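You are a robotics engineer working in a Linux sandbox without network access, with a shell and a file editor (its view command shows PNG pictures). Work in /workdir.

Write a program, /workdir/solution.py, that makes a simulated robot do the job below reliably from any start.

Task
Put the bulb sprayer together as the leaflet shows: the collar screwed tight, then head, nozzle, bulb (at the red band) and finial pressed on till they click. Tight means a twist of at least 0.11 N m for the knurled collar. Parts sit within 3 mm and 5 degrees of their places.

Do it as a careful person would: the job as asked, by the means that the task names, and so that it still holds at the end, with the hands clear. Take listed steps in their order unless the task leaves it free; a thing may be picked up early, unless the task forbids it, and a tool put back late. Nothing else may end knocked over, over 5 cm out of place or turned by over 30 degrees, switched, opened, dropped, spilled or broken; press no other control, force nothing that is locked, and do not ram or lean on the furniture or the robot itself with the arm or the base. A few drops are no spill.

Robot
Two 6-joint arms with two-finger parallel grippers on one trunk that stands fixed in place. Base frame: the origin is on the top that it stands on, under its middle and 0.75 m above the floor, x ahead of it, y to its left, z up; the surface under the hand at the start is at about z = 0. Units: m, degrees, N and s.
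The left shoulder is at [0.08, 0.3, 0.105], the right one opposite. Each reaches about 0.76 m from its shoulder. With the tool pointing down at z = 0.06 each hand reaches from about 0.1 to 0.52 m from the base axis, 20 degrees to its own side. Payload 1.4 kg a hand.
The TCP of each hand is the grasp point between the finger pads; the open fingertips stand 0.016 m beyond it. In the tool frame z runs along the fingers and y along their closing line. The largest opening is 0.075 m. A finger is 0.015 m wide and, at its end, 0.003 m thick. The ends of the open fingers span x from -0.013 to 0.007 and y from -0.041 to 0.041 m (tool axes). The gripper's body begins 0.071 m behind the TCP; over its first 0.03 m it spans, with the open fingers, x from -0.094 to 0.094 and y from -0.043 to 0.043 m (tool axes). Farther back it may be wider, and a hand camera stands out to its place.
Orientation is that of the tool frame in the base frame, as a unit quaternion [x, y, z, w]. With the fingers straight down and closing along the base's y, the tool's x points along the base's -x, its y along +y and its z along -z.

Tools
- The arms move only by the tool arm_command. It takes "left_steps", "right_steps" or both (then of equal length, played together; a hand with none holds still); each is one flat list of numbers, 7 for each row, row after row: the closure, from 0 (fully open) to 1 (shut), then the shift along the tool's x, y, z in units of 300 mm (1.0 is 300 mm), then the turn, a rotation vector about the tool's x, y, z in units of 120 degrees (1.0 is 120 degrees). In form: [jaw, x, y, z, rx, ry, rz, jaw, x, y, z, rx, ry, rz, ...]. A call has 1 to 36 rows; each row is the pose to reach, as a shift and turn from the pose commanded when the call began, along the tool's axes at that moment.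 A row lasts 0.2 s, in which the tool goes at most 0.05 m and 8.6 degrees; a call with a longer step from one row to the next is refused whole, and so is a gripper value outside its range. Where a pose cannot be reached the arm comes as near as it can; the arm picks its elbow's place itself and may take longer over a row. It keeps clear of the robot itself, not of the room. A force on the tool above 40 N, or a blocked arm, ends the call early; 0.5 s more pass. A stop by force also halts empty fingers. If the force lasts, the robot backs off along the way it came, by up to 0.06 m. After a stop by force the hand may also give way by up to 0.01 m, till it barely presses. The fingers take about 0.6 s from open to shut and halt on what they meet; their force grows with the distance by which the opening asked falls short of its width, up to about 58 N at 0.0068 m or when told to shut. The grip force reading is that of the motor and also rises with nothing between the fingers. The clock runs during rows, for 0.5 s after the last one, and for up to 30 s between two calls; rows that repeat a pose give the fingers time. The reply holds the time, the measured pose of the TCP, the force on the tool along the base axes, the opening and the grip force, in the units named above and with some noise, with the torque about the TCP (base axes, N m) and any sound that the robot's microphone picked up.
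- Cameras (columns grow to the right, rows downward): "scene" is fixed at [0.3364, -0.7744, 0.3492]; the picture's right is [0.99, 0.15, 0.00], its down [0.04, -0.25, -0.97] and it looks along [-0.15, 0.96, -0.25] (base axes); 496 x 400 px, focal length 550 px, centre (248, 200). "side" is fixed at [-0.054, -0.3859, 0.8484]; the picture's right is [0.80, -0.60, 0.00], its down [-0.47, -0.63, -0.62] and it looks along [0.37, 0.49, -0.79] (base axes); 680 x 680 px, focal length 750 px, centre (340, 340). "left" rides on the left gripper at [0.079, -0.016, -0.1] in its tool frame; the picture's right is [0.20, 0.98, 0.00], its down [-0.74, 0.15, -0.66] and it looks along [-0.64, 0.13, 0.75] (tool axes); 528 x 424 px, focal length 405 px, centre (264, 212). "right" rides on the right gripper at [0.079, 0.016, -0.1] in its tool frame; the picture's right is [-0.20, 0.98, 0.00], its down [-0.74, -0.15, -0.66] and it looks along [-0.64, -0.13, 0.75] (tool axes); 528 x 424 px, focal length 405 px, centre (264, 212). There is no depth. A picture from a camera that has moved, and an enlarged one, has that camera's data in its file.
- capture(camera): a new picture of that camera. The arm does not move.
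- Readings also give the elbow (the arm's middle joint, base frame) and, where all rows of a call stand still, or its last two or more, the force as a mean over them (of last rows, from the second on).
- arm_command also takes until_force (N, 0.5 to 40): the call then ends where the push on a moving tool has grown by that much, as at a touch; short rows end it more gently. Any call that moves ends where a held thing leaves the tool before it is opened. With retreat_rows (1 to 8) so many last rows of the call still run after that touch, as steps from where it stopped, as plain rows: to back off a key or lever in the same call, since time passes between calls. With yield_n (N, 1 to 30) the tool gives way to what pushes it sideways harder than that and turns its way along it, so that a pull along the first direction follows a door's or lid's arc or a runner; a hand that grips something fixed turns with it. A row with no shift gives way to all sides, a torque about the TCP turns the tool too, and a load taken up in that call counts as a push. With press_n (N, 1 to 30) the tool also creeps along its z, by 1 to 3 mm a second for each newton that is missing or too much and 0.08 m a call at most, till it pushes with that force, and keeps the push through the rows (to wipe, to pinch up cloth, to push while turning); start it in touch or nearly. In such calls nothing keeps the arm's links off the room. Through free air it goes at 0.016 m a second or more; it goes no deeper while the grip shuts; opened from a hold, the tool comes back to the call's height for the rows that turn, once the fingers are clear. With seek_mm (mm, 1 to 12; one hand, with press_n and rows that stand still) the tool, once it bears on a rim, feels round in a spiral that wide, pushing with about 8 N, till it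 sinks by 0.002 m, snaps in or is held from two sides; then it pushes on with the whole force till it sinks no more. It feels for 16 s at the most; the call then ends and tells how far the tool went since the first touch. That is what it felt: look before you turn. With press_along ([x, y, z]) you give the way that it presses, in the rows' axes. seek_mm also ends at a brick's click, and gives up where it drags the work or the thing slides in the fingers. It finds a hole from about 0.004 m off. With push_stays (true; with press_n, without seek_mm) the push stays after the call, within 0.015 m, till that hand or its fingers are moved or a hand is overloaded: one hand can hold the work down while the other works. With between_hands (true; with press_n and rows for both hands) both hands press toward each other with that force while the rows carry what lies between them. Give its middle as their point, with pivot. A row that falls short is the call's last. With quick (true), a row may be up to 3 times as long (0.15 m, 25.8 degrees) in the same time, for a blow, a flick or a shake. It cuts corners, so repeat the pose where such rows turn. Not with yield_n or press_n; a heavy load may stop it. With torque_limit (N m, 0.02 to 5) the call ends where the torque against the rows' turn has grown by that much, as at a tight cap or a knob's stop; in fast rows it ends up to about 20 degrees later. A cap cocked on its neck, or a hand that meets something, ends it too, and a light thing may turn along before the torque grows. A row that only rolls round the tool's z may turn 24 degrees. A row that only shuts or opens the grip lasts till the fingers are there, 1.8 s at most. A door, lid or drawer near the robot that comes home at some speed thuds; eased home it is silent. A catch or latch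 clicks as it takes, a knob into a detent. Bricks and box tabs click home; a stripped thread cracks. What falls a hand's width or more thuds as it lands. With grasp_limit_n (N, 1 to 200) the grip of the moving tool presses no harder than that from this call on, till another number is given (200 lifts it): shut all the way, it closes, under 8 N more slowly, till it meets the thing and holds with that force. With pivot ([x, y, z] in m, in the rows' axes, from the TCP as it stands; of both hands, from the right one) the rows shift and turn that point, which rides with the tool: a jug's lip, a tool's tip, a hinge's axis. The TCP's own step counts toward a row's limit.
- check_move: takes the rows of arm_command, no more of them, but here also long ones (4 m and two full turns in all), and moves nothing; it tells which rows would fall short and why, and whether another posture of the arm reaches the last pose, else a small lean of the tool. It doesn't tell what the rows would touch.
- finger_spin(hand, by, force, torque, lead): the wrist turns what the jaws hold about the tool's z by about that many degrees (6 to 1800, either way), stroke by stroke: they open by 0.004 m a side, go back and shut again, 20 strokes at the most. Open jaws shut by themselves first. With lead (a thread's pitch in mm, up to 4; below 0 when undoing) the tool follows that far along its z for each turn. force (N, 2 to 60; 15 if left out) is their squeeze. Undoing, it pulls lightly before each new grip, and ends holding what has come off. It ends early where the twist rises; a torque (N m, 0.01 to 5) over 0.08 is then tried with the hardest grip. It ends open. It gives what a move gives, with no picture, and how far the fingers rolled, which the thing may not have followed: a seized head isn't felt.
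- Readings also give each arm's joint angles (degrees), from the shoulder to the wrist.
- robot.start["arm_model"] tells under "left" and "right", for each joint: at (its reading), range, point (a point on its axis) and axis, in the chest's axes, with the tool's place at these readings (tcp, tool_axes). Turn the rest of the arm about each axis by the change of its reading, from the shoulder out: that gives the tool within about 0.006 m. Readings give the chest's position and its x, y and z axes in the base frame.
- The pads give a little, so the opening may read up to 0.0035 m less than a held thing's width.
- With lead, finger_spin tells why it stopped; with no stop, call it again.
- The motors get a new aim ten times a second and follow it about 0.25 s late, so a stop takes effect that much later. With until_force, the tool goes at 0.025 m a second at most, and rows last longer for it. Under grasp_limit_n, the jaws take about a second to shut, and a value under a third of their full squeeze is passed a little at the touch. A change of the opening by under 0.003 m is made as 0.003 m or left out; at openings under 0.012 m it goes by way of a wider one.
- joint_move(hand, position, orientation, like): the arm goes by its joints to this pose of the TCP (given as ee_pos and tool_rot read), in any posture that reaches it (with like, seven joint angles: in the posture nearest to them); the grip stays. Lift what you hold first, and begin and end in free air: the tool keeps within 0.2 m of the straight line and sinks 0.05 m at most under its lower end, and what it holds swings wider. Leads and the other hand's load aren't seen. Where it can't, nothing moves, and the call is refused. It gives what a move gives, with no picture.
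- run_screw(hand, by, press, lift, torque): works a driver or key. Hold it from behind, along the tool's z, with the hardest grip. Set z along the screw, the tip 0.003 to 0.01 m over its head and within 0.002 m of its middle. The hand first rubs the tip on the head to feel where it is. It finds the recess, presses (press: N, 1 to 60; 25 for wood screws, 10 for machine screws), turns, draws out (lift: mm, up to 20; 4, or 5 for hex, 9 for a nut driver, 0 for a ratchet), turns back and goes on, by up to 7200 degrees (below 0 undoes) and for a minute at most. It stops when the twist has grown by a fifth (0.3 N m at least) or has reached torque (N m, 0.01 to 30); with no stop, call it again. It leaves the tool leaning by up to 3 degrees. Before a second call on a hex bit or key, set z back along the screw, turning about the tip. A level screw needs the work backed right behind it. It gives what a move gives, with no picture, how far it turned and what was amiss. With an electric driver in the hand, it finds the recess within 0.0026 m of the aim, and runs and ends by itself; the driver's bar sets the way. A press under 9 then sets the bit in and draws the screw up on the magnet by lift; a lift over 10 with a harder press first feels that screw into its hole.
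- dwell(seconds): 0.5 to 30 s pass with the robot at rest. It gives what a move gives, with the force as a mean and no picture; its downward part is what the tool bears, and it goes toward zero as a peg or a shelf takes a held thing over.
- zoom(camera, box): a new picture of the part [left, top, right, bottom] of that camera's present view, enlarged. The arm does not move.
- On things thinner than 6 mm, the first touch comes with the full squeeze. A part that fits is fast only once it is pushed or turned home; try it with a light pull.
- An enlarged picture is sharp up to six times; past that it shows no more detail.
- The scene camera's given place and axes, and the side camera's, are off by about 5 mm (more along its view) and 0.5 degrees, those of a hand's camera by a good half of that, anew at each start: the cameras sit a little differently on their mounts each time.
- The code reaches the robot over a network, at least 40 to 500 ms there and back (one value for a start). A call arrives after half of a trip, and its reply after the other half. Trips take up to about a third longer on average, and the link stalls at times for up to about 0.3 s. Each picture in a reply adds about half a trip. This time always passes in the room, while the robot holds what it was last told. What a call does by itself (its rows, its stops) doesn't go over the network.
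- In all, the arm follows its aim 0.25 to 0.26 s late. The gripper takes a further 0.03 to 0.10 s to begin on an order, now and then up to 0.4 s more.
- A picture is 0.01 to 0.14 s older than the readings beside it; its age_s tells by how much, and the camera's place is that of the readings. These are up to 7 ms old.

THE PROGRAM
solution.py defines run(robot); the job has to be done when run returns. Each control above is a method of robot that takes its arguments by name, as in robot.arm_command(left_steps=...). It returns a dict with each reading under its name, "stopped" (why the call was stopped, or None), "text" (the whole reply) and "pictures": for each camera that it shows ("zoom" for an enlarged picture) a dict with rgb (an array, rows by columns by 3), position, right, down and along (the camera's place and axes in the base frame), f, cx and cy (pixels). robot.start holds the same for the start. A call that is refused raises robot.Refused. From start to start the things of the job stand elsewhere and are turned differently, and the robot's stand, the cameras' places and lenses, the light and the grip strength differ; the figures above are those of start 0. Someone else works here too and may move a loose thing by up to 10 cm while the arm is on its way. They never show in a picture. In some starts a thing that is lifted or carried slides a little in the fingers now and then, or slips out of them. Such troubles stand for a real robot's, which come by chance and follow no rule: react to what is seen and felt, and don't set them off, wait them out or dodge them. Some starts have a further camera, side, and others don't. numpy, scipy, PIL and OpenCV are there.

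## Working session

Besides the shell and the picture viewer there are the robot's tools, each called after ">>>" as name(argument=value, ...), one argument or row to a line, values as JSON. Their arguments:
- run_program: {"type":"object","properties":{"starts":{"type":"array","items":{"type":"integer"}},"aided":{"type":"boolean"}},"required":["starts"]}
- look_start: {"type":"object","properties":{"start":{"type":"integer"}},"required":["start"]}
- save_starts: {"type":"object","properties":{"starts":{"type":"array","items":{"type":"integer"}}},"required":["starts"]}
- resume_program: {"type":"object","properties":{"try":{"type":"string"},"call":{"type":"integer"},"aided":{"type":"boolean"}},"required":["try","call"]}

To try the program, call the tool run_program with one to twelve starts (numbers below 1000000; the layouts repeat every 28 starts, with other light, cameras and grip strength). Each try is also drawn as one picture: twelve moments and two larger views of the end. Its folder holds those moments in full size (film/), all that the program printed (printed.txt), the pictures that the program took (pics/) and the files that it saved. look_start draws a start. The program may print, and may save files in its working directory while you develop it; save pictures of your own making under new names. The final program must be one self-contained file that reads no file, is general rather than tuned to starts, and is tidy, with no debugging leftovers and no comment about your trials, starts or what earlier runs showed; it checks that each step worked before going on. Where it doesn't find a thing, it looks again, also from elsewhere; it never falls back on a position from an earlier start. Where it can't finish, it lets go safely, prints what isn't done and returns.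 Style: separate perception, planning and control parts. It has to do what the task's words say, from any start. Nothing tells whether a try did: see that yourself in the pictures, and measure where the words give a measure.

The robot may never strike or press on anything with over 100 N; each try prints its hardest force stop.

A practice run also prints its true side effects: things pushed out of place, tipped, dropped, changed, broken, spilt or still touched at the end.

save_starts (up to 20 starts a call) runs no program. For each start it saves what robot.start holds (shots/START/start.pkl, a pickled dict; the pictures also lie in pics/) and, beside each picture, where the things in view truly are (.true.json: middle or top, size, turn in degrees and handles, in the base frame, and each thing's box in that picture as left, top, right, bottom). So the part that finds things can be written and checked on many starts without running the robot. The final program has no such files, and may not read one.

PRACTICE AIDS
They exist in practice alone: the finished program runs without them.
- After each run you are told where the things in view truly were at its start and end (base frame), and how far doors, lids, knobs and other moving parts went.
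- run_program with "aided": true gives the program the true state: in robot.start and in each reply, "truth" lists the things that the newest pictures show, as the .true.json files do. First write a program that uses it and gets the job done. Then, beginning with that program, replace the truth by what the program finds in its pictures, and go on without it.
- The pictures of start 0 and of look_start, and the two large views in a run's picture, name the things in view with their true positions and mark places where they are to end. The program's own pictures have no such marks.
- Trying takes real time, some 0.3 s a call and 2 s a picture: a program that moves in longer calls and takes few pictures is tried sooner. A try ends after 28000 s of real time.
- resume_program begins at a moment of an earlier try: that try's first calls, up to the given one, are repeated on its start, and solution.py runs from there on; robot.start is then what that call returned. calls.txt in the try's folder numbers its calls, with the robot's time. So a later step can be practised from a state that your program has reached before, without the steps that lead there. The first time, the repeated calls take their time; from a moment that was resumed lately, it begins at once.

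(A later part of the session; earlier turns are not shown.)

```bash
cd /workdir; cat src/f_plan.py
```

```text
# ======================================================================================
# Planning
# ======================================================================================

class Scene:
    """Where things are believed to be. The flacon carries the parts that are on it."""

    def __init__(self):
        self.board = None
        self.poses = {}
        self.fitted = []
        self.held = {}
        self.hands = {}

    def members(self, name):
        return [(SHAPES[name], np.eye(4))] + [(SHAPES[part], SEATS[part]) for part in self.fitted if name == "flacon"]

    def solids(self, skip=()):
        return [(shape, T @ place) for name, T in self.poses.items() if name not in skip for shape, place in self.members(name)]

    def load(self, hand):
        """The solids that a hand carries, in its tool frame."""
        name, T = self.held.get(hand, (None, None))
        return [(shape, T @ place) for shape, place in self.members(name)] if name else []

    def holder(self, name):
        return next((hand for hand, (held, _) in self.held.items() if held == name), None)

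    def seat(self, name):
        return self.poses["flacon"] @ SEATS[name]

    def put(self, hand, tool, gap):
        self.hands[hand] = tool, gap
        if hand in self.held:
            name, in_hand = self.held[hand]
            self.poses[name] = tool @ in_hand

    def mating(self, hand, name):
        """A held part and the flacon as bodies to fit, about the place where they meet."""
        mouth = apply(self.seat(name), Z * (0 if name == "tube" else TRAVEL[name]))
        in_jaws = information([2.5 * MM, 0.6 * MM, 2.5 * MM], [0.8, 4, 0.8], self.hands[hand][0][:3, :3])
        return [Body(self.members(name), self.poses[name], in_jaws, 4 * MM, mouth, 0.09 if name == "tube" else 0.045),
                Body(self.members("flacon"), self.poses["flacon"], information([3 * MM, 3 * MM, 1.5 * MM], [0.5, 0.5, 3]), 5 * MM, mouth, 0.026)]

    def block(self, eye, hand, tool):
        """Tells a hand's camera what of the robot may stand in its way."""
        eye.grippers = [(tool, self.hands[hand][1]), self.hands[OTHER[hand]]]
        eye.balls = np.vstack([covering_balls(hand, tool)[ARM_BALLS[hand][0] < 4], covering_balls(OTHER[hand], self.hands[OTHER[hand]][0]), MAST])
        return eye


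def covering_balls(hand, tool):
    return balls(ball_centres(hand, chain(hand, np.nan_to_num(solve_joints(hand, tool)))), ARM_BALLS[hand][2])


class Room:
    """What one arm has to keep clear of. `other` is the other hand's pose and gap, if it counts."""

    NEAR = 0.035
    EASEL_FOOT, EASEL_LEAN = 0.012, 26.0
    UNSEEN_BOARD = pose([0.25, 0, BOARD_TOP])

    def __init__(self, scene, hand, other=None, skip=(), floor=0.0):
        self.hand, self.floor = hand, floor
        self.board = self.UNSEEN_BOARD if scene.board is None else scene.board
        carried = [scene.held[hand][0]] if hand in scene.held else []
        groups = [balls(apply(T, shape.skin[:, :3])) for shape, T in scene.solids([*skip, *carried])]
        groups += [balls(apply(self.board, points)) for points in FIXTURES] + [MAST]
        self.groups = [(self._bound(group), group, 0) for group in groups]
        if other is not None:
            arm = covering_balls(OTHER[hand], other[0]) + np.outer(ARM_MARGINS, [0, 0, 0, 1])
            gripper = balls(apply(other[0], gripper_points(round(other[1], 3), 6 * MM)), 1 * MM)
            self.groups += [(self._bound(group), group, ARM_MARGINS) for group in (arm, gripper)]

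    @staticmethod
    def _bound(group):
        middle = group[:, :3].mean(0)
        return balls([middle], (norm(group[:, :3] - middle) + group[:, 3]).max())

    def ground(self, points):
        """Distance of points from the table, the board and the leaflet's easel behind it."""
        local = (points - self.board[:3, 3]) @ self.board[:3, :3]
        lean = np.radians(self.EASEL_LEAN)
        easel = (BOARD_HALF[0] + self.EASEL_FOOT - local[..., 0]) * np.cos(lean) + points[..., 2] * np.sin(lean)
        return np.minimum(np.minimum(points[..., 2] - self.floor, easel), box_distance(local, [*-BOARD_HALF, -1], [*BOARD_HALF, 0]))

    def clearance(self, tools, gap, load=()):
        """For each tool pose, how near the arm and its load come to anything."""
        tools = np.reshape(tools, (-1, 4, 4))
        links, _, radii = ARM_BALLS[self.hand]
        centres = ball_centres(self.hand, chain(self.hand, np.nan_to_num(solve_joints(self.hand, tools))))
        outline = np.vstack([gripper_points(round(gap, 3), 0.04)] + [apply(T, shape.hull) for shape, T in load])
        least = np.minimum(self.ground(outline @ tools[:, :3, :3].transpose(0, 2, 1) + tools[:, None, :3, 3]).min(1),
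                           (self.ground(centres) + self.floor - radii)[:, links > 0].min(1))

        def from_hand(rows, points):
            local = (points - tools[rows, None, :3, 3]) @ tools[rows, :3, :3]
            return np.min([gripper_distance(local, gap)] + [shape.distance((local - T[:3, 3]) @ T[:3, :3]) for shape, T in load], axis=0)

        def from_arm(rows, things, extra):
            apart = cdist(centres[rows].reshape(-1, 3), things[:, :3]).reshape(-1, len(radii), len(things))
            return (np.minimum((apart - (radii + extra)[:, None]).min(1), from_hand(rows, things[:, :3])) - things[:, 3]).min(1)

        every, own = np.arange(len(tools)), links < 3
        least = np.minimum(least, (from_hand(every, centres[:, own]) - radii[own]).min(1))
        least = np.minimum(least, (norm(centres[:, own] - centres[:, -1:]) - radii[own] - radii[-1]).min(1))
        for bound, things, extra in self.groups:
            rows = every[from_arm(every, bound, extra) < np.minimum(least, self.NEAR)]
            if len(rows):
                least[rows] = np.minimum(least[rows], from_arm(rows, things, extra))
        return np.minimum(least, self.NEAR)


@dataclass
class Grip:
    """A place to pinch a part: its height along the part's axis, the width there and the angles (about the
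    axis) at which the jaws may close. `leans` are the least, best and most angles between the tool and the
    axis with which the part can be put on; above 0 the camera is on the side of the part's top."""
    height: float
    width: float
    leans: tuple = ()
    spins: tuple = tuple(range(0, 360, 15))


GRIPS = {"flacon": [Grip(72 * MM, 19.4 * MM), Grip(76 * MM, 27.4 * MM)],
         "ring": [Grip(6 * MM, 33 * MM, (-30, 0, 30))],
         "tube": [Grip(12 * MM, 9.2 * MM, (-40, 0, 40))],
         "collar": [Grip(9 * MM, 27.4 * MM, (0, 0, 0))],
         "head": [Grip(CROSS_HEIGHT, 2 * CROSS_HALF, (-80, 55, 80), (90, 270))],
         "nozzle": [Grip(20 * MM, 13 * MM, (-115, -90, -65))],
         "bulb": [Grip(20 * MM, 12.4 * MM, (65, 90, 115))],
         "finial": [Grip(13.2 * MM, 17 * MM, (-80, 55, 80))]}
# Where the other hand holds the sprayer against a sideways push: in line with it, on the head's far side.
BRACES = {"nozzle": (SEATS["bulb"], Grip(3.5 * MM, 15 * MM)), "bulb": (SEATS["nozzle"], Grip(17 * MM, 13 * MM))}
PAD_DEPTHS = np.array([4, 8, 10.5, 13.2]) * MM
JAW_ROOM, STANDOFF, HOVER = 6 * MM, 0.04, 8 * MM
FRONT, FRONT_TOLERANCE, REGRASP_COST = 195.0, 20.0, 3.0


def turn_to_front(T):
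    """The turn that brings a head's red end round to face the robot, where both hands can work on it."""
    return (FRONT - np.degrees(np.arctan2(T[..., 1, 0], T[..., 0, 0])) + 180) % 360 - 180


class Grasps:
    """All the ways to hold a thing, as tool poses in its frame. Ways of one kind differ only by a turn about its axis."""

    def __init__(self, grips, members):
        skin = np.vstack([apply(T, shape.hull) for shape, T in members])
        self.tools, self.kind, self.width, self.cost, self.final = [], [], [], [], []
        for k, (grip, lean, depth) in enumerate(itertools.product(grips, np.arange(-175, 181, 5), PAD_DEPTHS)):
            R = turn(Z, grip.spins) @ turn(Y, lean) @ DOWN
            tools = pose(Z * grip.height - R[:, :, 2] * depth, R)
            tools = tools[gripper_distance((skin - tools[:, None, :3, 3]) @ R, grip.width + 1.5 * MM).min(1) > 0]
            final = bool(grip.leans) and grip.leans[0] <= lean <= grip.leans[2]
            off_best = min(abs(lean - grip.leans[1]), abs(lean + grip.leans[1]) + 15) if final else 0
            for values, value in ((self.kind, k), (self.width, grip.width), (self.final, final),
                                  (self.cost, off_best / 25 + (depth / PAD_DEPTHS[-1]) ** 2 + grips.index(grip))):
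                values += [value] * len(tools)
            self.tools += list(tools)
        self.tools, self.kind, self.width, self.cost, self.final = map(np.array, (self.tools, self.kind, self.width, self.cost, self.final))

    def by_kind(self, costs):
        """For each way, the least cost among the ways of its kind."""
        least = np.full(self.kind.max() + 1, np.inf)
        np.minimum.at(least, self.kind, costs)
        return least[self.kind]


@dataclass
class Pick:
    """A hand, its pose in the part's frame and the width between its jaws; and where to lay the part, if it can't go on from that grasp."""
    hand: str
    grasp: np.ndarray
    width: float
    lay: np.ndarray = None
    from_above: bool = True


class Planner:
    """Chooses grasps, viewpoints and routes. It works with true poses and moves nothing."""

    def __init__(self, scene, calibration, lenses):
        self.scene, self.calibration, self.lenses = scene, calibration, lenses
        self.random = np.random.default_rng(1)
        self._grasps = {}

    def margin(self, hand, tools):
        return joint_margin(self.calibration.rough_joints(hand, tools))

    def room(self, hand, **options):
        return Room(self.scene, hand, self.scene.hands[OTHER[hand]], **options)

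    # ---- routes

    def _within_reach(self, hand, tools):
        """The poses, bent where need be to keep off the joints' stops."""
        read = self.calibration.rough_joints(hand, tools)
        return forward(hand, np.nan_to_num(solve_joints(hand, tools) - read + np.clip(read, JOINT_LOW + 3, JOINT_HIGH - 3)))

    @staticmethod
    def _sweep(hand, a, b):
        """Joint angles from a (left out) to b, a row's length apart."""
        rough = forward(hand, np.linspace(a, b, 9))
        steps = norm(np.diff(rough[:, :3, 3], axis=0)), Rotation.from_matrix(inverse(rough[:-1, :3, :3]) @ rough[1:, :3, :3]).magnitude()
        return np.linspace(a, b, int(8 * max(steps[0].max() / 0.025, np.degrees(steps[1].max()) / 7)) + 2)[1:]

    def _search(self, hand, starts, goals, free_part):
        """Grows a tree of joint angles from each end till the two meet. Returns the corners of the way, or None."""
        trees = [[[q] for q in starts], [[q] for q in goals]]

        def grow(tree, target):
            way = min(tree, key=lambda way: norm((way[-1] - target) * [1, 1, 0.8, 0.5, 0.4, 0.25]))
            line = self._sweep(hand, way[-1], target)
            count = free_part(line)
            if count:
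                tree.append(way + [line[count - 1]])
            return count == len(line)

        for k in range(160):
            tree, other = trees[k % 2], trees[1 - k % 2]
            target = tree[self.random.integers(len(tree))][-1] + self.random.normal(size=6) * [25, 20, 20, 30, 30, 40]
            grow(tree, np.clip(target, np.maximum(JOINT_LOW, [-100, -60, 30, -90, 0, -120]) + 8, JOINT_HIGH - 8))
            if grow(other, tree[-1][-1]):
                corners = trees[0][-1] + trees[1][-1][-2::-1]
                short = [0]
                while short[-1] < len(corners) - 1:
                    lines = ((j, self._sweep(hand, corners[short[-1]], corners[j])) for j in range(len(corners) - 1, short[-1] + 1, -1))
                    short.append(next((j for j, line in lines if free_part(line) == len(line)), short[-1] + 1))
                return [corners[j] for j in short]
        return None

    def route(self, hand, goal, gap, floor=0.0, margin=0.012):
        """Tool poses that lead clear of everything from where a hand is to a goal; None if there is no such way."""
        room, load, start = self.room(hand, floor=floor), self.scene.load(hand), self.scene.hands[hand][0]
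        ends = room.clearance([start, goal], gap, load)
        if ends[1] < min(0, ends[0]) or self.margin(hand, goal) < 0:
            return None

        def exits(T, clear):
            found, back = [T[None]], -T[:3, 2]
            for shift in (0.03 * Z, 0.06 * Z, 0.11 * Z, 0.035 * back, 0.07 * back, -0.05 * X):
                line = line_between(T, shifted(T, shift), 0.015)
                if np.isfinite(solve_joints(hand, line)).all():
                    line = self._within_reach(hand, line)
                    if room.clearance(line, gap, load).min() > min(clear, 3 * MM) - 0.5 * MM:
                        found.append(np.vstack([T[None], line]))
            return [(solve_joints(hand, line[-1]), line) for line in found]

        def free_part(joints):
            tools = forward(hand, joints)
            wanted = [c - 0.5 * MM + 0.3 * norm(tools[:, :3, 3] - T[:3, 3]) for c, T in zip(ends, (start, goal))]
            return np.argmin(np.r_[room.clearance(tools, gap, load) > np.minimum(np.minimum(*wanted), margin), False])

        outs, ins = exits(start, ends[0]), exits(goal, ends[1])
        pairs = sorted(itertools.product(outs, ins), key=lambda pair: len(pair[0][1]) + len(pair[1][1]))
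        corners = next(([a, b] for (a, _), (b, _) in pairs if free_part(line := self._sweep(hand, a, b)) == len(line)), None)
        corners = corners or self._search(hand, [q for q, _ in outs], [q for q, _ in ins], free_part)
        if corners is None:
            return None
        out, back = (next(line for q, line in side if q is corner) for side, corner in ((outs, corners[0]), (ins, corners[-1])))
        legs = [out[1:]] + [forward(hand, self._sweep(hand, a, b)) for a, b in zip(corners, corners[1:])]
        return np.vstack([np.vstack([leg, leg[-1:]]) for leg in legs] + [back[-2::-1]])

    @staticmethod
    def parking(hand):
        return forward(hand, np.array([-5, -25, 105, 55, 90, 0.0]))

    # ---- viewpoints

    def _lookouts(self, hand, targets, distances, elevations):
        """Random tool poses within reach from which a hand's camera has each target in its picture."""
        draw = functools.partial(self.random.uniform, size=len(targets))
        R = turn(Z, draw(0, 360)) @ turn(Y, 90 + draw(*elevations)) @ turn(Z, draw(0, 360))
        cameras = pose(targets - R[:, :, 2] * draw(*distances)[:, None], R @ turn(X, draw(-16, 8)) @ turn(Y, draw(-20, 20)))
        tools = cameras @ inverse(self.calibration.mount[hand])
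        return tools[self.margin(hand, tools) > 8]

    def eye(self, hand, tool):
        return self.scene.block(Eye(self.lenses[hand], tool @ self.calibration.mount[hand]), hand, tool)

    def shown(self, hand, tool, points, solids=()):
        """Which points a hand's camera would show."""
        eye = self.eye(hand, tool)
        seen = eye.shows(eye.project(points), 12)
        seen[seen] = ~hidden(eye, points[seen], solids)
        return seen

    def survey(self, hand, points, wanted, count, floor):
        """Viewpoints from which a hand sees most of the points; `wanted` weighs them and shrinks for those seen."""
        tools = self._lookouts(hand, points[self.random.choice(len(points), 4000, p=wanted / wanted.sum())], (0.2, 0.34), (45, 90))
        tools = tools[Room(self.scene, hand, (self.parking(OTHER[hand]), FULL_GAP), floor=floor).clearance(tools, FULL_GAP) > 0.025][:120]
        cameras = tools @ self.calibration.mount[hand]
        worth = np.array([self.shown(hand, tool, points) for tool in tools]) * ramp(cdist(cameras[:, :3, 3], points), 0.55, 0.3)
        chosen = []
        for _ in range(count):
            best = np.argmax(worth @ wanted)
            chosen.append(tools[best])
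            wanted *= 1 - 0.7 * worth[best]
            worth[best] = 0
        ordered = [self.scene.hands[hand][0]]
        while chosen:
            ordered.append(chosen.pop(np.argmin([np.abs(solve_joints(hand, T) - solve_joints(hand, ordered[-1])).max() for T in chosen])))
        return ordered[1:]

    def viewpoints(self, hand, point, rate, others=(), floor=0.0, elevations=(10, 85)):
        """Tool poses, clear of the poses that the other hand has or will take, from which a hand's camera
        has a point in its picture. The best by `rate` (of the view's direction) and by nearness come first."""
        tools = self._lookouts(hand, np.tile(point, (6000, 1)), (0.15, 0.36), elevations)
        tools = tools[solve_joints(hand, tools)[:, 0] < 68]
        rays = point - (tools @ self.calibration.mount[hand])[:, :3, 3]
        swing = np.abs(solve_joints(hand, tools) - solve_joints(hand, self.scene.hands[hand][0])).max(1)
        tools = tools[np.argsort(-rate(unit(rays)) * (1 - 0.6 * norm(rays) - swing / 1500))[:300]]
        for other in others or [self.scene.hands[OTHER[hand]]]:
            tools = tools[Room(self.scene, hand, other, floor=floor).clearance(tools, FULL_GAP) > 0.022] if len(tools) else tools
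        return tools

    def watch(self, hand, name, seated):
        """Poses from which the other hand's camera best helps to line a held part up with its seat."""
        seat, gap = self.scene.seat(name), self.scene.hands[hand][1]
        near, hover = (shifted(seated, seat[:3, 2] * (TRAVEL[name] + way)) for way in (2 * MM, HOVER))
        ahead = self.imagining(hand, near)
        bodies, own = ahead.scene.mating(hand, name), ahead.eye(hand, near)
        own.slack = FIRM
        ray = unit(bodies[0].centre - own.pose[:3, 3])
        tools = self.viewpoints(OTHER[hand], bodies[0].centre, lambda rays: ramp(np.abs(np.cross(rays, ray) @ seat[:3, 2]), -0.1, 0.4),
                                [(T, gap + 2 * JAW_ROOM) for T in (hover, seated)], elevations=(10, 55))[:40]
        doubts = [doubt([own, ahead.eye(OTHER[hand], tool)], bodies) for tool in tools]
        return tools[np.argsort([np.trace(D) - 0.8 * seat[:3, 2] @ D @ seat[:3, 2] for D in doubts])[:5]]

    def imagining(self, hand, tool):
        """A planner for the scene with a hand, and what it holds, at another pose."""
        other, scene = copy.copy(self), copy.copy(self.scene)
        other.scene, scene.hands, scene.poses = scene, dict(scene.hands), dict(scene.poses)
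        scene.put(hand, tool, scene.hands[hand][1])
        return other

    # ---- grasps

    def grasps(self, name):
        key = name, len(self.scene.members(name))
        if key not in self._grasps:
            self._grasps[key] = Grasps(GRIPS[name], self.scene.members(name))
        return self._grasps[key]

    def costs(self, room, tools, widths, way, use=True):
        """What it costs a hand to come to each tool pose from `way` off it, or to leave it so; infinite where it can't."""
        costs = np.full(len(tools), np.inf)
        rows = np.flatnonzero(np.broadcast_to(use, len(tools)))
        stops = np.array([shifted(tools, way * share)[rows] for share in (0, 0.5, 1)])
        margins = self.margin(room.hand, stops.reshape(-1, 4, 4)).reshape(3, -1).min(0) if len(rows) else np.zeros(0)
        for width in np.unique(widths):
            pick = (margins > 3) & (np.broadcast_to(widths, len(tools))[rows] == width)
            clear = np.full(len(rows), room.NEAR)
            for stop, least in zip(stops, (0, 1 * MM, 3 * MM)):
                if pick.any():
                    clear[pick] = np.minimum(clear[pick], room.clearance(stop[pick], width + 2 * JAW_ROOM) - least)
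                    pick &= clear > 0
            costs[rows[pick]] = 2 * ramp(clear[pick], 2.5 * MM, 0) + ramp(clear[pick], 15 * MM, 0) + 2 * ramp(margins[pick], 15, 3) ** 2
        return costs

    def _at_rest(self, hand, name, T, use=True):
        """Cost of each way to take a resting part, or to lay it down so."""
        grasps = self.grasps(name)
        tools = T @ grasps.tools
        level, steep = np.abs(tools[:, 2, 1]), -tools[:, 2, 2]
        in_stand = name == "tube" and T[2, 2] > 0.9
        way = T[:3, 2] * (TRAVEL[name] + HOVER) if in_stand else Z * STANDOFF
        use = use & (level < 0.14 + (level[steep > 0.6].min() if (steep > 0.6).any() else 0)) & (steep > 0.55)
        return self.costs(Room(self.scene, hand, skip=[name]), tools, grasps.width, way, use) + 4 * level + 1 - steep

    def _on_seat(self, hand, name):
        """Cost of putting a part on with each way to hold it."""
        grasps, seat = self.grasps(name), self.scene.seat(name)
        room, way = Room(self.scene, hand, skip=[name]), seat[:3, 2] * (TRAVEL[name] + HOVER)
        yaws = range(0, 180, 15) if name == "head" else [0]
        return grasps.by_kind(np.min([self.costs(room, seat @ pose(0 * Z, turn(Z, yaw)) @ grasps.tools, grasps.width, way, grasps.final) for yaw in yaws], axis=0))

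    def seatings(self, hand, name):
        """The tool poses in which a hand can have the part that it holds on its seat, and their costs."""
        seat, in_hand = self.scene.seat(name), self.scene.held[hand][1]
        tools = seat @ pose(0 * Z, turn(Z, np.arange(0, 360, 10))) @ inverse(in_hand)
        costs = self.costs(Room(self.scene, hand), tools, self.scene.hands[hand][1], seat[:3, 2] * (TRAVEL[name] + HOVER))
        costs += np.nan_to_num(np.abs(solve_joints(hand, tools)[:, 5])) / 200
        if name == "head":
            costs += 0.8 * (turn_to_front(tools @ in_hand) ** 2 > FRONT_TOLERANCE ** 2)
        if np.isinf(costs.min()):
            raise Failed(f"the {name} can't be put on as it is held")
        order = np.argsort(costs)[:np.isfinite(costs).sum()]
        return tools[order], costs[order]

    def bracing(self, hand, name):
        """A seating for a part that goes in from the side, and a grasp for the other hand that takes the push and sees the seat."""
        other, (frame, grip), scene = OTHER[hand], BRACES[name], self.scene
        if ("brace", name) not in self._grasps:
            self._grasps["brace", name] = Grasps([grip], [(shape, inverse(frame) @ T) for shape, T in scene.members("flacon")[-2:]])
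        grasps, way = self._grasps["brace", name], scene.seat(name)[:3, 2]
        tools = scene.poses["flacon"] @ frame @ grasps.tools
        alone = self.costs(Room(scene, other, skip=[name]), tools, grasps.width, -tools[:, :3, 2] * STANDOFF, tools[:, 2, 2] < -0.2) + grasps.cost
        rows, gap, pairs = np.argsort(alone)[:min(np.isfinite(alone).sum(), 500)], scene.hands[hand][1] + 2 * JAW_ROOM, []
        for seated, cost in zip(*self.seatings(hand, name)):
            clear = np.min([Room(Scene(), other, (shifted(seated, way * short), gap)).clearance(tools[rows], grip.width)
                            for short in (-3 * MM, TRAVEL[name] + HOVER)], axis=0) if len(rows) else np.zeros(0)
            total = cost + alone[rows] + 4 * ramp(clear, 15 * MM, 0) + 2 * (np.abs(tools[rows, :3, 2] @ way)) ** 2
            pairs += [(total[k], seated, rows[k]) for k in np.argsort(total)[:30:4] if clear[k] > 3 * MM]
        best = (np.inf, None, None)
        for total, seated, k in sorted(pairs, key=lambda pair: pair[0])[:30]:
            ahead = self.imagining(hand, shifted(seated, way * (TRAVEL[name] + 2 * MM)))
            ahead.scene.put(other, tools[k], grip.width)
            eyes = [ahead.eye(h, ahead.scene.hands[h][0]) for h in (hand, other)]
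            eyes[0].slack = FIRM
            D = doubt(eyes, ahead.scene.mating(hand, name))
            best = min(best, (total + np.sqrt(np.trace(D) - 0.8 * way @ D @ way) / (0.1 * MM), seated, k), key=lambda option: option[0])
        if best[1] is None:
            raise Failed(f"no way to hold the sprayer against the {name}")
        self.last_cost = best[0]
        return best[1], Pick(other, frame @ grasps.tools[best[2]], grip.width, from_above=False)

    def stroke(self, hand, height, width, yaws):
        """The longest run of upright tool poses about the flacon's axis, through some of these yaws, that a hand can follow."""
        T = self.scene.poses["flacon"]
        tools = pose(apply(T, Z * height), turn(Z, yaws) @ DOWN)
        fine = (self.margin(hand, tools) > 6) & (Room(self.scene, hand, skip=["flacon"]).clearance(tools, width + 2 * JAW_ROOM) > 5 * MM)
        fine[1:] &= np.abs(np.diff(solve_joints(hand, tools)[:, 5])) < 30
        runs = [list(run) for good, run in itertools.groupby(range(len(tools)), lambda k: fine[k]) if good]
        return tools[max(runs, key=len, default=[])]

    def free_spots(self, name, wish, count, needed):
        """Places on the mat for a part, near a wished-for one and clear of other things by about `needed`."""
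        grid = np.stack(np.meshgrid(np.arange(-0.08, 0.041, 0.01), np.arange(-0.22, 0.221, 0.01), [0]), -1).reshape(-1, 3)
        spots = apply(self.scene.board, grid)
        things = np.vstack([apply(T, shape.hull) for shape, T in self.scene.solids([name])] + [apply(self.scene.board, p) for p in FIXTURES])
        free = (cdist(spots[:, :2], things[:, :2]) - 0.3 * things[:, 2]).min(1) - SHAPES[name].radius * 0.7
        cost, found = norm(spots[:, :2] - wish[:2]) + 2 * np.maximum(needed - free, 0) + (free < 0), []
        for _ in range(count):
            found.append(spots[np.argmin(cost)])
            cost += norm(spots - found[-1]) < 0.06
        return found

    def move(self, name, goals, hands=HANDS):
        """The best grasp with which one hand can shift a part to one of the goals."""
        grasps, best = self.grasps(name), (np.inf, None)
        for hand in hands:
            takes = self._at_rest(hand, name, self.scene.poses[name]) + grasps.cost
            for extra, goal in goals:
                costs = takes + extra + self._at_rest(hand, name, goal, np.isfinite(takes))
                k = np.argmin(costs)
                if costs[k] < best[0]:
                    best = costs[k], Pick(hand, grasps.tools[k], grasps.width[k], goal)
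        return best[1]

    def fetch(self, name):
        """The grasp with which to take a part: one that also puts it on, or else the first of a few that lay it down anew."""
        grasps, start = self.grasps(name), self.scene.poses[name]
        ahead = {hand: self._on_seat(hand, name) + grasps.cost for hand in HANDS}
        takes = {hand: self._at_rest(hand, name, start) for hand in HANDS}
        lays, rests, best = dict.fromkeys(HANDS, np.full(len(grasps.kind), -1)), None, (np.inf, None)
        for regrasps in range(4):
            for hand in HANDS:
                k = np.argmin(takes[hand] + ahead[hand])
                if takes[hand][k] + ahead[hand][k] < best[0]:
                    best = takes[hand][k] + ahead[hand][k], (hand, k, lays[hand][k])
            if best[0] < REGRASP_COST * (regrasps + 2):
                break
            rests = rests or self._rests(name)
            onward = np.array([min((costs[hand] + ahead[hand]).min() for hand in HANDS) for _, costs in rests]) + REGRASP_COST
            for hand in HANDS:
                table = np.array([grasps.by_kind(costs[hand]) for _, costs in rests]) + onward[:, None] + grasps.cost
                lays[hand], ahead[hand] = np.where(table.min(0) < ahead[hand], table.argmin(0), lays[hand]), np.minimum(table.min(0), ahead[hand])
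        if best[1] is None:
            raise Failed(f"no way to take the {name}")
        hand, k, lay = best[1]
        return Pick(hand, grasps.tools[k], grasps.width[k], rests[lay][0] if lay >= 0 else None)

    def _rests(self, name):
        """Poses in which a part could be laid on the mat, each with the cost of the ways to hold it there."""
        spots = [spot for side in (1, -1) for spot in self.free_spots(name, np.array([0.24, 0.1 * side]), 1, 0.03)]
        tilt = REST_TILTS[name][0]
        poses = [resting(name, spot, tilt, yaw) for spot in spots for yaw in (range(0, 360, 30) if tilt else [0])]
        if name in ("ring", "collar"):
            poses += [resting(name, spot, 90, yaw) for spot in spots for yaw in range(0, 360, 45)]
        return [(T, {hand: self._at_rest(hand, name, T) for hand in HANDS}) for T in poses]
```

```bash
cd /workdir; cat src/c_percept.py src/d_calib.py
```

```text
# ======================================================================================
# Perception
# ======================================================================================

def ramp(value, low, high):
    return np.clip((value - low) / (high - low), 0, 1)


def sample(image, pixels):
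    """Bilinear look-up of an image at pixels (n, m, 2)."""
    pixels = np.ascontiguousarray(pixels, np.float32)
    return cv2.remap(image, pixels[..., 0], pixels[..., 1], cv2.INTER_LINEAR, borderMode=cv2.BORDER_REPLICATE)


def information(shift, turn_degrees, frame=np.eye(3)):
    """Information matrix for independent errors along and about the axes of a frame."""
    both = np.kron(np.eye(2), frame)
    return both / np.r_[np.ones(3) * shift, np.radians(np.ones(3) * turn_degrees)] ** 2 @ both.T


# How far a camera may be off: the one whose arm is the measure for the moment, and any other.
FIRM, LOOSE = information(0.05 * MM, 0.01), information(1.5 * MM, 0.3)


class Eye:
    """A pinhole camera, with how far its pose may be off and the grippers (pose, gap) and arms that may stand in its way."""

    def __init__(self, picture, where):
        self.pose, self.f = where, picture["f"]
        self.middle, self.size = np.array([picture["cx"], picture["cy"]]) - 0.5, np.array(picture["rgb"].shape[1::-1])
        self.grippers, self.balls = [], np.zeros((0, 4))
        self.slack = LOOSE

    def project(self, points):
        local = (points - self.pose[:3, 3]) @ self.pose[:3, :3]
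        return local[..., :2] / np.maximum(local[..., 2:], 1e-3) * self.f + self.middle

    def rays(self, pixels):
        flat = (np.asarray(pixels, float) - self.middle) / self.f
        return np.concatenate([flat, np.ones_like(flat[..., :1])], -1) @ self.pose[:3, :3].T

    def on_level(self, pixels, height):
        rays = self.rays(pixels)
        return self.pose[:3, 3] + rays * (height - self.pose[2, 3]) / np.minimum(rays[..., 2:], -1e-3)

    def shows(self, pixels, border=3):
        return ((pixels > border) & (pixels < self.size - 1 - border)).all(-1)

    def scale_at(self, point):
        """Pixels for each metre at a point."""
        return self.f / max((point - self.pose[:3, 3]) @ self.pose[:3, 2], 0.02)


class View(Eye):
    """A picture from a hand's camera, with the arm's state when it was taken."""

    def __init__(self, picture, where, state):
        super().__init__(picture, where)
        self.rgb, self.state = np.asarray(picture["rgb"]), state
        self.cast = np.zeros(2)
        self._materials = None

    def channels(self, blur):
        """Brightness, redness and yellowness; the last two hardly depend on the exposure."""
        logs = np.log(cv2.GaussianBlur(self.rgb.astype(np.float32), (0, 0), blur) + 12)
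        return cv2.transform(logs, np.array([[0.33, 0.34, 0.33], [1, -1, 0], [0, 1, -1]], np.float32))

    def materials(self):
        """For each material, how much each pixel looks like it (0 to 1)."""
        if self._materials is None:
            bright, red, yellow = cv2.split(self.channels(0.8))
            red, yellow = red - self.cast[0], yellow - self.cast[1]
            looks = np.zeros((9,) + bright.shape, np.float32)
            plain = ramp(np.hypot(red, yellow), 0.3, 0.15)
            looks[BRASS] = np.maximum(ramp(yellow - 0.9 * np.maximum(red, 0), 0.1, 0.28), 0.7 * ramp(bright, 5.4, 5.5))
            looks[RED] = looks[GLASS] = ramp(red - 1.2 * np.maximum(yellow, 0), 0.12, 0.35)
            looks[GREEN] = ramp(-red, 0.2, 0.35)
            looks[SILVER] = looks[WHITE] = plain * ramp(bright, 4.3, 4.8)
            looks[WOOD] = ramp(yellow, 0.1, 0.2) * ramp(red, 0.05, 0.12)
            looks[DARK] = ramp(bright, 4.7, 4.3)
            self._materials = looks
        return self._materials

    def looks_like(self, materials, pixels):
        at = np.clip(np.rint(pixels).astype(int), 0, self.size - 1)
        return self.materials()[materials, at[..., 1], at[..., 0]]


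RAY_STEPS = np.r_[np.arange(0.6, 8, 0.8), np.geomspace(8.5, 150, 28)] * MM
EYE_STEPS = np.arange(76, 160, 4) * MM


def hidden(view, points, solids=()):
    """Whether points are hidden from a view by solids (shape, pose) or by the robot."""
    eye = view.pose[:3, 3]
    ways, lengths = unit(eye - points), norm(eye - points)
    path = points[:, None] + ways[:, None] * np.minimum(RAY_STEPS, lengths[:, None])[..., None]
    along = np.clip(ways @ view.balls[:, :3].T - (ways * points).sum(1)[:, None], 0, lengths[:, None])
    out = (norm(points[:, None] + along[..., None] * ways[:, None] - view.balls[:, :3]) < view.balls[:, 3]).any(1)
    for shape, T in solids:
        local = (path - T[:3, 3]) @ T[:3, :3]
        near = norm(local - shape.centre) < shape.radius
        inside = np.zeros(near.shape, bool)
        inside[near] = shape.distance(local[near]) < -0.22 * MM
        out |= inside.any(1)
    path = np.hstack([path, eye - ways[:, None] * np.minimum(EYE_STEPS, lengths[:, None])[..., None]])
    for T, gap in view.grippers:
        out |= (gripper_distance((path - T[:3, 3]) @ T[:3, :3], gap) < 0.5 * MM).any(1)
    return out


@dataclass
class Body:
    """Parts that move as one, with how far (shift and turn, as 6 x 6 information) their pose may be off, how far to
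    search for them, and the centre and extent of the region that matters. A fit fills in the rest."""
    members: list
    pose: np.ndarray
    information: np.ndarray
    reach: float = 3 * MM
    centre: np.ndarray = None
    extent: float = np.inf
    support: float = 0.0
    colour: float = 0.0
    count: int = 0

    def __post_init__(self):
        if self.centre is None:
            self.centre = np.mean([apply(T, shape.centre) for shape, T in self.solids()], axis=0)

    def solids(self):
        return [(shape, self.pose @ T) for shape, T in self.members]


class Outline:
    """The edges of a body as one view should show them."""

    def __init__(self, view, body, solids, count):
        rows = []
        for shape, T in body.solids():
            spacing = np.clip(max(min(shape.radius, body.extent) * 12 / count, 3 / view.scale_at(T[:3, 3])), 0.6 * MM, 2.5 * MM)
            local = shape.edges(apply(inverse(T), view.pose[:3, 3]), spacing)
            rows.append(np.column_stack([apply(T, local[:, :3]), local[:, 3:6] @ T[:3, :3].T, local[:, 6:9] @ T[:3, :3].T, local[:, 9:]]))
        rows = np.vstack(rows)
        rows = rows[view.shows(view.project(rows[:, :3])) & (norm(rows[:, :3] - body.centre) < body.extent)]
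        rows = rows[~hidden(view, rows[:, :3], solids)]
        self.view, self.points = view, rows[:, :3]
        self.material, self.beyond = rows[:, 9].astype(int), rows[:, 10].astype(int)
        self.pixels = view.project(self.points)
        self.tangents = unit(view.project(self.points + 1e-4 * rows[:, 3:6]) - self.pixels)
        self.normals = self.tangents[:, ::-1] * [1, -1]
        inward = view.project(self.points + 1e-4 * rows[:, 6:9]) - self.pixels
        self.normals *= np.where((self.normals * inward).sum(1) > 0, -1, 1)[:, None]
        self.scale = view.scale_at(self.points.mean(0)) if len(rows) else 1.0

    def strength(self, image, pixels, step):
        """How much each place (n, m, 2) looks like its edge, judged `step` pixels to either side of it."""
        across = self.normals[:, None] * step
        change = sample(image, pixels + across) - sample(image, pixels - across)
        size = norm(change * np.array([1, 1.6, 1.6], np.float32))
        inner = self.view.looks_like(self.material[:, None], pixels - 1.8 * across)
        outer = self.view.looks_like(self.material[:, None], pixels + 1.8 * across)
        same = (self.beyond == self.material)[:, None]
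        fits = np.where(same, 0.3 + 0.4 * np.maximum(inner, outer), (0.35 + 0.65 * inner) * (1 - 0.45 * outer))
        return size / (size + 0.15) * fits * self.view.shows(pixels, 1), size

    def best_shift(self, reach):
        """The shift in the picture, up to `reach` metres, that puts the outline on the most edges."""
        step = max(1.0, reach * self.scale / 14)
        grid = np.stack(np.meshgrid(*[np.arange(-14, 15) * step] * 2), -1).reshape(-1, 2)
        grid = grid[norm(grid) <= reach * self.scale + 1]
        score = self.strength(self.view.channels(max(0.8, 0.5 * step)), self.pixels[:, None] + grid, max(1.0, 0.7 * step))[0].mean(0)
        return grid[np.argmax(score * (1 - 0.15 * (norm(grid) / norm(grid).max()) ** 2))]

    def measure(self, image, reach):
        """For each point the way (pixels, along its normal) to the likeliest edge, and that edge's strength."""
        half = max(2.5, reach * self.scale)
        offsets = np.linspace(-half, half, 2 * int(np.ceil(half / 0.75)) + 1)
        places = self.pixels[:, None] + offsets[:, None] * self.normals[:, None]
        found = [self.strength(image, places + along * self.tangents[:, None], 1.0) for along in (-1.5, 0, 1.5)]
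        strength, size = np.mean(found, axis=0)
        peaks = (size[:, 1:-1] >= size[:, :-2]) & (size[:, 1:-1] >= size[:, 2:])
        rated = strength[:, 1:-1] * peaks
        best = np.argmax(rated * np.exp(-0.8 * (offsets[1:-1] / half) ** 2), axis=1)
        rows = np.arange(len(best))
        a, b, c = (size[rows, best + k] for k in range(3))
        fine = np.clip(0.5 * (a - c) / np.minimum(a - 2 * b + c, -1e-6), -0.5, 0.5)
        return offsets[best + 1] + fine * (offsets[1] - offsets[0]), rated[rows, best]

    def slopes(self, centre):
        """Pixels that each point moves along its normal for a twist about a centre."""
        R = self.view.pose[:3, :3]
        local = (self.points - self.view.pose[:3, 3]) @ R
        sideways = np.column_stack([self.normals, -(self.normals * local[:, :2]).sum(1) / local[:, 2]])
        shift = sideways * (self.view.f / local[:, 2:]) @ R.T
        return np.hstack([shift, np.cross(self.points - centre, shift)])


def colour_match(view, body, solids):
    """How many of the body's surface points the view should show, and the sum of how well their colours agree."""
    seen, total = 0, 0.0
    for shape, T in body.solids():
        points, materials = apply(T, shape.skin[:, :3]), shape.skin[:, 6].astype(int)
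        facing = (shape.skin[:, 3:6] @ T[:3, :3].T * unit(view.pose[:3, 3] - points)).sum(1)
        use = np.flatnonzero((facing > 0.3) & (materials != NONE) & view.shows(view.project(points)) & (norm(points - body.centre) < body.extent))
        use = use[~hidden(view, points[use], solids)]
        seen, total = seen + len(use), total + view.looks_like(materials[use], view.project(points[use])).sum()
    return seen, total


def fit_bodies(views, bodies, others=(), count=160):
    """Moves the bodies, and within their slack the views too, till the bodies' outlines lie on the pictures' edges."""
    middle = bodies[0].centre
    movers = [(b, b.pose, b.centre, b.information) for b in bodies] + [(v, v.pose, middle, v.slack) for v in views]
    images = [view.channels(0.8) for view in views]
    for reach in (None, 1.5 * MM, 1.0 * MM, 0.7 * MM, 0.45 * MM, 0.3 * MM, 0.3 * MM):
        solids = [solid for body in bodies for solid in body.solids()] + list(others)
        slopes, ways, weights, widths, owners = [], [], [], [], []
        for (b, body), (v, view) in itertools.product(enumerate(bodies), enumerate(views)):
            outline = Outline(view, body, solids, count)
            if len(outline.points) < 8:
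                continue
            if reach is None:
                way, weight = outline.normals @ outline.best_shift(body.reach), np.full(len(outline.points), 0.03)
            else:
                way, weight = outline.measure(images[v], reach)
            slope = np.zeros((len(way), 6 * len(movers)))
            slope[:, 6 * b:6 * b + 6] = outline.slopes(body.centre)
            slope[:, 6 * (len(bodies) + v):6 * (len(bodies) + v + 1)] = -outline.slopes(middle)
            slopes.append(slope)
            ways.append(way)
            weights.append(weight)
            widths.append(np.full(len(way), max(0.7, 0.35 * (reach or body.reach) * outline.scale)))
            owners.append(np.full(len(way), b))
        if not slopes:
            return
        slope, way, weight, width, owner = map(np.concatenate, (slopes, ways, weights, widths, owners))
        prior, pull = np.zeros((6 * len(movers),) * 2), np.zeros(6 * len(movers))
        for k, (mover, first, centre, known) in enumerate(movers):
            prior[6 * k:6 * k + 6, 6 * k:6 * k + 6] = known
            pull[6 * k:6 * k + 6] = known @ twist_between(mover.pose, first, centre)
        step = np.zeros(len(pull))
        for _ in range(5):
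            trust = weight / (width ** 2 + (way - slope @ step) ** 2) * (20 if reach is None else 0.5)
            normal = slope.T @ (slope * trust[:, None]) + prior
            step = np.linalg.solve(normal, slope.T @ (trust * way) + pull)
        for k, (mover, _, centre, _) in enumerate(movers):
            mover.pose = twisted(mover.pose, step[6 * k:6 * k + 6], centre)
    agrees = (np.abs(way - slope @ step) < 1.5 * width) & (weight > 0.12)
    for b, body in enumerate(bodies):
        seen, total = np.sum([colour_match(view, body, solids) for view in views], axis=0)
        body.count, body.colour = int((owner == b).sum()), total / max(seen, 1)
        body.support = agrees[owner == b].sum() / max(body.count, 1)




def doubt(eyes, bodies, count=60):
    """The covariance that a fit from these eyes would leave of the shift between two bodies with a common centre."""
    normal = block_diag(*[body.information for body in bodies], *[eye.slack for eye in eyes])
    solids = [solid for body in bodies for solid in body.solids()]
    for (b, body), (v, eye) in itertools.product(enumerate(bodies), enumerate(eyes, 2)):
        outline = Outline(eye, body, solids, count)
        slope = np.zeros((len(outline.points), len(normal)))
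        slope[:, 6 * b:6 * b + 6] = outline.slopes(body.centre)
        slope[:, 6 * v:6 * v + 6] = -slope[:, 6 * b:6 * b + 6]
        normal += slope.T @ slope
    between = np.eye(3, len(normal)) - np.eye(3, len(normal), 6)
    return between @ np.linalg.solve(normal, between.T)
@dataclass
class ArmState:
    """What an arm read: joint angles, the way each joint last turned (-1 to 1) and the fingers' gap."""
    hand: str
    q: np.ndarray
    way: np.ndarray
    gap: float


def mat_edges(view):
    """Straight borders between the blue mat and its wooden rim, as pairs of pixels with the mat on their left."""
    image = view.channels(1.0)
    warmth = np.ascontiguousarray(image[..., 1] + image[..., 2])
    slope = np.dstack([cv2.Sobel(warmth, cv2.CV_32F, *order, scale=0.125) for order in ((1, 0), (0, 1))])
    size = norm(slope)
    pixels = np.argwhere(size > 0.06)[:, ::-1].astype(float)[:30000]
    if len(pixels) < 40:
        return []
    ways = unit(sample(slope, pixels[:, None])[:, 0])
    a, b, c = sample(size, pixels[:, None] + ways[:, None] * np.array([-1, 0, 1])[:, None]).T
    mat, rim = sample(image, pixels[:, None] + ways[:, None] * np.array([-4, 2.5])[:, None]).transpose(1, 0, 2)
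    good = (b >= a) & (b > c) & (mat[:, 1] + mat[:, 2] < 0.03) & (rim[:, 1] + rim[:, 2] > 0.25)
    good &= (np.abs(mat[:, 0] - rim[:, 0]) < 0.45) & (mat[:, 0] > 4.3) & view.shows(pixels, 5)
    pixels = (pixels + ways * (0.5 * (a - c) / np.minimum(a - 2 * b + c, -1e-9))[:, None])[good]
    ways, lines, rng = ways[good], [], np.random.default_rng(0)
    while len(pixels) > 40 and len(lines) < 4:
        first, second = rng.integers(len(pixels), size=(2, 200))
        normals = unit((pixels[second] - pixels[first])[:, ::-1] * [1, -1])
        normals *= np.sign((normals * ways[first]).sum(1))[:, None]
        on = (np.abs(normals @ pixels.T - (normals * pixels[first]).sum(1)[:, None]) < 1) & (normals @ ways.T > 0.9)
        best = np.argmax(on.sum(1))
        if on[best].sum() < 40:
            break
        middle = pixels[on[best]].mean(0)
        along = np.linalg.svd(pixels[on[best]] - middle, full_matrices=False)[2][0]
        along *= np.sign(along @ (normals[best][::-1] * [1, -1]))
        lines.append(middle + np.outer(np.percentile((pixels[on[best]] - middle) @ along, [8, 92]), along))
        keep = (np.abs((pixels - middle) @ (along[::-1] * [1, -1])) > 4)
        pixels, ways = pixels[keep], ways[keep]
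    return lines


def gauss_newton(residuals, start, sigma, mean, rounds):
    """Robust least squares with a prior of the given mean and spread on each unknown."""
    x = np.array(start, float)
    for k in range(rounds):
        r = residuals(x)
        J = np.column_stack([(residuals(x + 1e-3 * d) - r) / 1e-3 for d in np.diag(sigma)])
        step, width = np.zeros(len(x)), 2 + 20 * 0.25 ** k
        for _ in range(6):
            trust = 1 / (1 + ((r + J @ step) / width) ** 2)
            step = -np.linalg.solve(J.T @ (J * trust[:, None]) + np.eye(len(x)), J.T @ (trust * r) + (x - mean) / sigma)
        x += step * sigma
    return x


class Calibration:
    """Turns the arms' readings into true poses. It learns each arm's errors and the board's place
    from the mat's borders, and how each camera sits from the fingers that it sees."""

    # Joint offsets, sag for each N m, play, shift and tilt of the arm's base, and shift and turn of the camera.
    MEAN = np.r_[np.radians([0] * 6 + [0, 0.055, 0.11, 0.33, 0.43, 0.15] + [0.06, 0.33, 0.14, 0.1, 0.2, 0.08]),
                 0, 0, -1.2 * MM, np.radians([0, -1]), -0.85 * MM, 0, 0.15 * MM, np.radians([0, -0.22, -0.05])]
    SIGMA = np.r_[np.radians([1.3] * 6 + [1e-3, 0.03, 0.06, 0.15, 0.35, 0.4] + [0.05, 0.15, 0.02, 0.1, 0.1, 0.08]),
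                  [2.5 * MM] * 3, np.radians([0.3, 0.4]), [0.25 * MM] * 3, np.radians([0.15] * 3)]

    def __init__(self):
        self.terms = {hand: self.MEAN.copy() for hand in HANDS}
        self.mount = {hand: camera_mount(hand) for hand in HANDS}
        self.board = None
        self.sights = []

    @staticmethod
    def _levers(state):
        """Tool pose as read, and the twist of the tool for each of the joint terms. A link lies on the side of
        its play to which its weight pulls it; with little weight on it, it trails the way that it last turned."""
        J, frames = jacobian(state.hand, state.q)
        load = gravity_torques(J, frames) + [0, 0.3, 0, 0, 0, 0]
        side = np.tanh((load - state.way * [1, 0.1, 0.1, 0.01, 0.03, 0.01]) / [0.3, 0.15, 0.1, 0.06, 0.12, 0.03])
        tilts = np.hstack([np.cross([X, Y], frames[-1][:3, 3] - BASE[state.hand]), [X, Y]]).T
        return frames[-1], np.hstack([J, J * load, J * side, np.eye(6, 3), tilts])

    def _mount(self, hand, terms):
        return twisted(self.mount[hand], terms[-6:], 0 * Z)

    def tool(self, state):
        read, levers = self._levers(state)
        return twisted(read, levers @ self.terms[state.hand][:-6], read[:3, 3])

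    def camera(self, state):
        return self.tool(state) @ self._mount(state.hand, self.terms[state.hand])

    def joints_for(self, hand, T):
        """The joint readings at which the tool truly has pose T."""
        read = T
        for _ in range(3):
            q = solve_joints(hand, read)
            if np.isnan(q).any():
                return q
            read = T @ inverse(self.tool(ArmState(hand, q, np.zeros(6), 0))) @ read
        return solve_joints(hand, read)

    def rough_joints(self, hand, T):
        """The same for many poses, to a fraction of a degree."""
        terms = self.terms[hand]
        base = twisted(np.eye(4), np.r_[terms[18:23], 0], BASE[hand])
        return solve_joints(hand, inverse(base) @ T) - np.degrees(terms[:6] + terms[6:12] * [0, 5, 3, 0.3, 0, 0] + terms[12:18] * [0, 1, 1, 0, 0, 0])

    def learn_mount(self, views):
        """Fits a camera's place on its hand to the outline of the fingers, the dark that all the views share."""
        hand, gap = views[0].state.hand, views[0].state.gap
        grey = cv2.GaussianBlur(np.mean([view.rgb.mean(2) for view in views], axis=0).astype(np.float32), (0, 0), 0.8)
        shares = np.concatenate([k + (np.arange(n) + 0.5) / n for k, n in enumerate((12, 16, 1, 1, 6, 8, 10))])
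        points = np.column_stack([np.interp(shares, np.arange(len(FINGER_OUTLINE)), c) for c in FINGER_OUTLINE.T]) + Y * gap / 2
        tangents = np.diff(FINGER_OUTLINE, axis=0)[shares.astype(int)]
        points, tangents = (np.vstack([a, a * [1, -1, 1]]) for a in (points, tangents))
        outward = np.repeat([1, -1], len(shares))[:, None]
        lens = copy.copy(views[0])

        def pixels_at(twist, where=points):
            lens.pose = twisted(camera_mount(hand), twist, camera_mount(hand)[:3, 3])
            return lens.project(where)

        twist, sigma = np.zeros(6), np.r_[[2 * MM] * 3, np.radians([0.15] * 3)]
        for reach in (24, 8, 3):
            pixels = pixels_at(twist)
            normals = unit(pixels_at(twist, points + 0.01 * tangents) - pixels)[:, ::-1] * [-1, 1] * outward
            offsets = np.arange(-reach, reach + 0.1, 0.25)
            rise = np.diff(sample(grey, pixels[:, None] + offsets[:, None] * normals[:, None]), axis=1)
            rise = cv2.GaussianBlur(rise, (9, 1), 1.5)
            edge = pixels + (offsets[np.argmax(rise, axis=1)] + 0.125)[:, None] * normals
            use = lens.shows(pixels, reach) & (rise.max(1) > 2)
            twist = gauss_newton(lambda t: ((pixels_at(t) - edge) * normals).sum(1)[use] / 0.6, twist, sigma, 0, 3)
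        self.mount[hand] = twisted(camera_mount(hand), twist, camera_mount(hand)[:3, 3])

    def add(self, view):
        lines = mat_edges(view)
        if lines:
            flat = (np.array(lines) - view.middle) / view.f
            self.sights.append((view.state.hand, *self._levers(view.state), np.concatenate([flat, np.ones_like(flat[..., :1])], -1), view.f))

    def _cameras(self, terms):
        mounts = {hand: self._mount(hand, terms[hand]) for hand in HANDS}
        twists = np.array([levers @ terms[hand][:-6] for hand, _, levers, _, _ in self.sights])
        read = np.array([sight[1] for sight in self.sights])
        tools = pose(read[:, :3, 3] + twists[:, :3], Rotation.from_rotvec(twists[:, 3:]).as_matrix() @ read[:, :3, :3])
        return tools @ np.array([mounts[sight[0]] for sight in self.sights])

    def solve(self, rounds=4):
        """Fits all terms and the board's place to the borders seen so far. Returns whether the board is known."""
        if not self.sights:
            return False
        owner = np.concatenate([[k] * len(sight[3]) for k, sight in enumerate(self.sights)])
        rays, focal = np.vstack([sight[3] for sight in self.sights]), np.array([sight[4] for sight in self.sights])[owner]
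        cameras = self._cameras(self.terms)[owner]
        ways = rays @ cameras[:, :3, :3].transpose(0, 2, 1)
        ends = (cameras[:, None, :3, 3] + ways * (BOARD_TOP - cameras[:, None, 2:3, 3]) / np.minimum(ways[..., 2:], -1e-3))[..., :2]
        heading = np.degrees(np.arctan2(*(ends[:, 1] - ends[:, 0]).T[::-1])) - 90
        yaw = np.median((heading + 45) % 90 - 45) if self.board is None else self.board[2]
        border = np.rint((heading - yaw) / 90).astype(int) % 4
        outward = turn(Z, yaw + 90.0 * np.arange(4))[:, :2, 0]
        middle_at = (ends.mean(1) * outward[border]).sum(1) - MAT_HALF[border % 2]
        if self.board is None:
            if len(set(border % 2)) < 2:
                return False
            signed = middle_at * np.where(border < 2, 1, -1)
            self.board = np.r_[np.array([np.median(signed[border % 2 == k]) for k in (0, 1)]) @ outward[:2], yaw]
        use = (np.abs(middle_at - outward[border] @ self.board[:2]) < 0.04) & (np.abs((heading - yaw + 45) % 90 - 45) < 12)
        corners = np.array([[1, -1], [1, 1], [-1, 1], [-1, -1], [1, -1]]) * MAT_HALF

        def residuals(x):
            seen_from = self._cameras(dict(zip(HANDS, x[3:].reshape(2, -1))))[owner]
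            world = apply(pose([x[0], x[1], BOARD_TOP], turn(Z, x[2])), np.column_stack([corners, np.zeros(5)]))
            planes = np.cross(world[border] - seen_from[:, :3, 3], world[border + 1] - seen_from[:, :3, 3])
            planes = np.einsum("ni,nij->nj", planes, seen_from[:, :3, :3])
            return (np.einsum("nki,ni->nk", rays, planes) * (focal / norm(planes[:, :2]))[:, None])[use].ravel() / 0.7

        x = gauss_newton(residuals, np.r_[self.board, self.terms["left"], self.terms["right"]], np.r_[0.1, 0.1, 20, self.SIGMA, self.SIGMA],
                         np.r_[self.board, self.MEAN, self.MEAN], rounds)
        self.board, self.terms = x[:3], dict(zip(HANDS, x[3:].reshape(2, -1)))
        self.misfit = np.median(np.abs(residuals(x))) * 0.7
        return True

    def board_pose(self):
        return pose([*self.board[:2], BOARD_TOP], turn(Z, self.board[2]))
```

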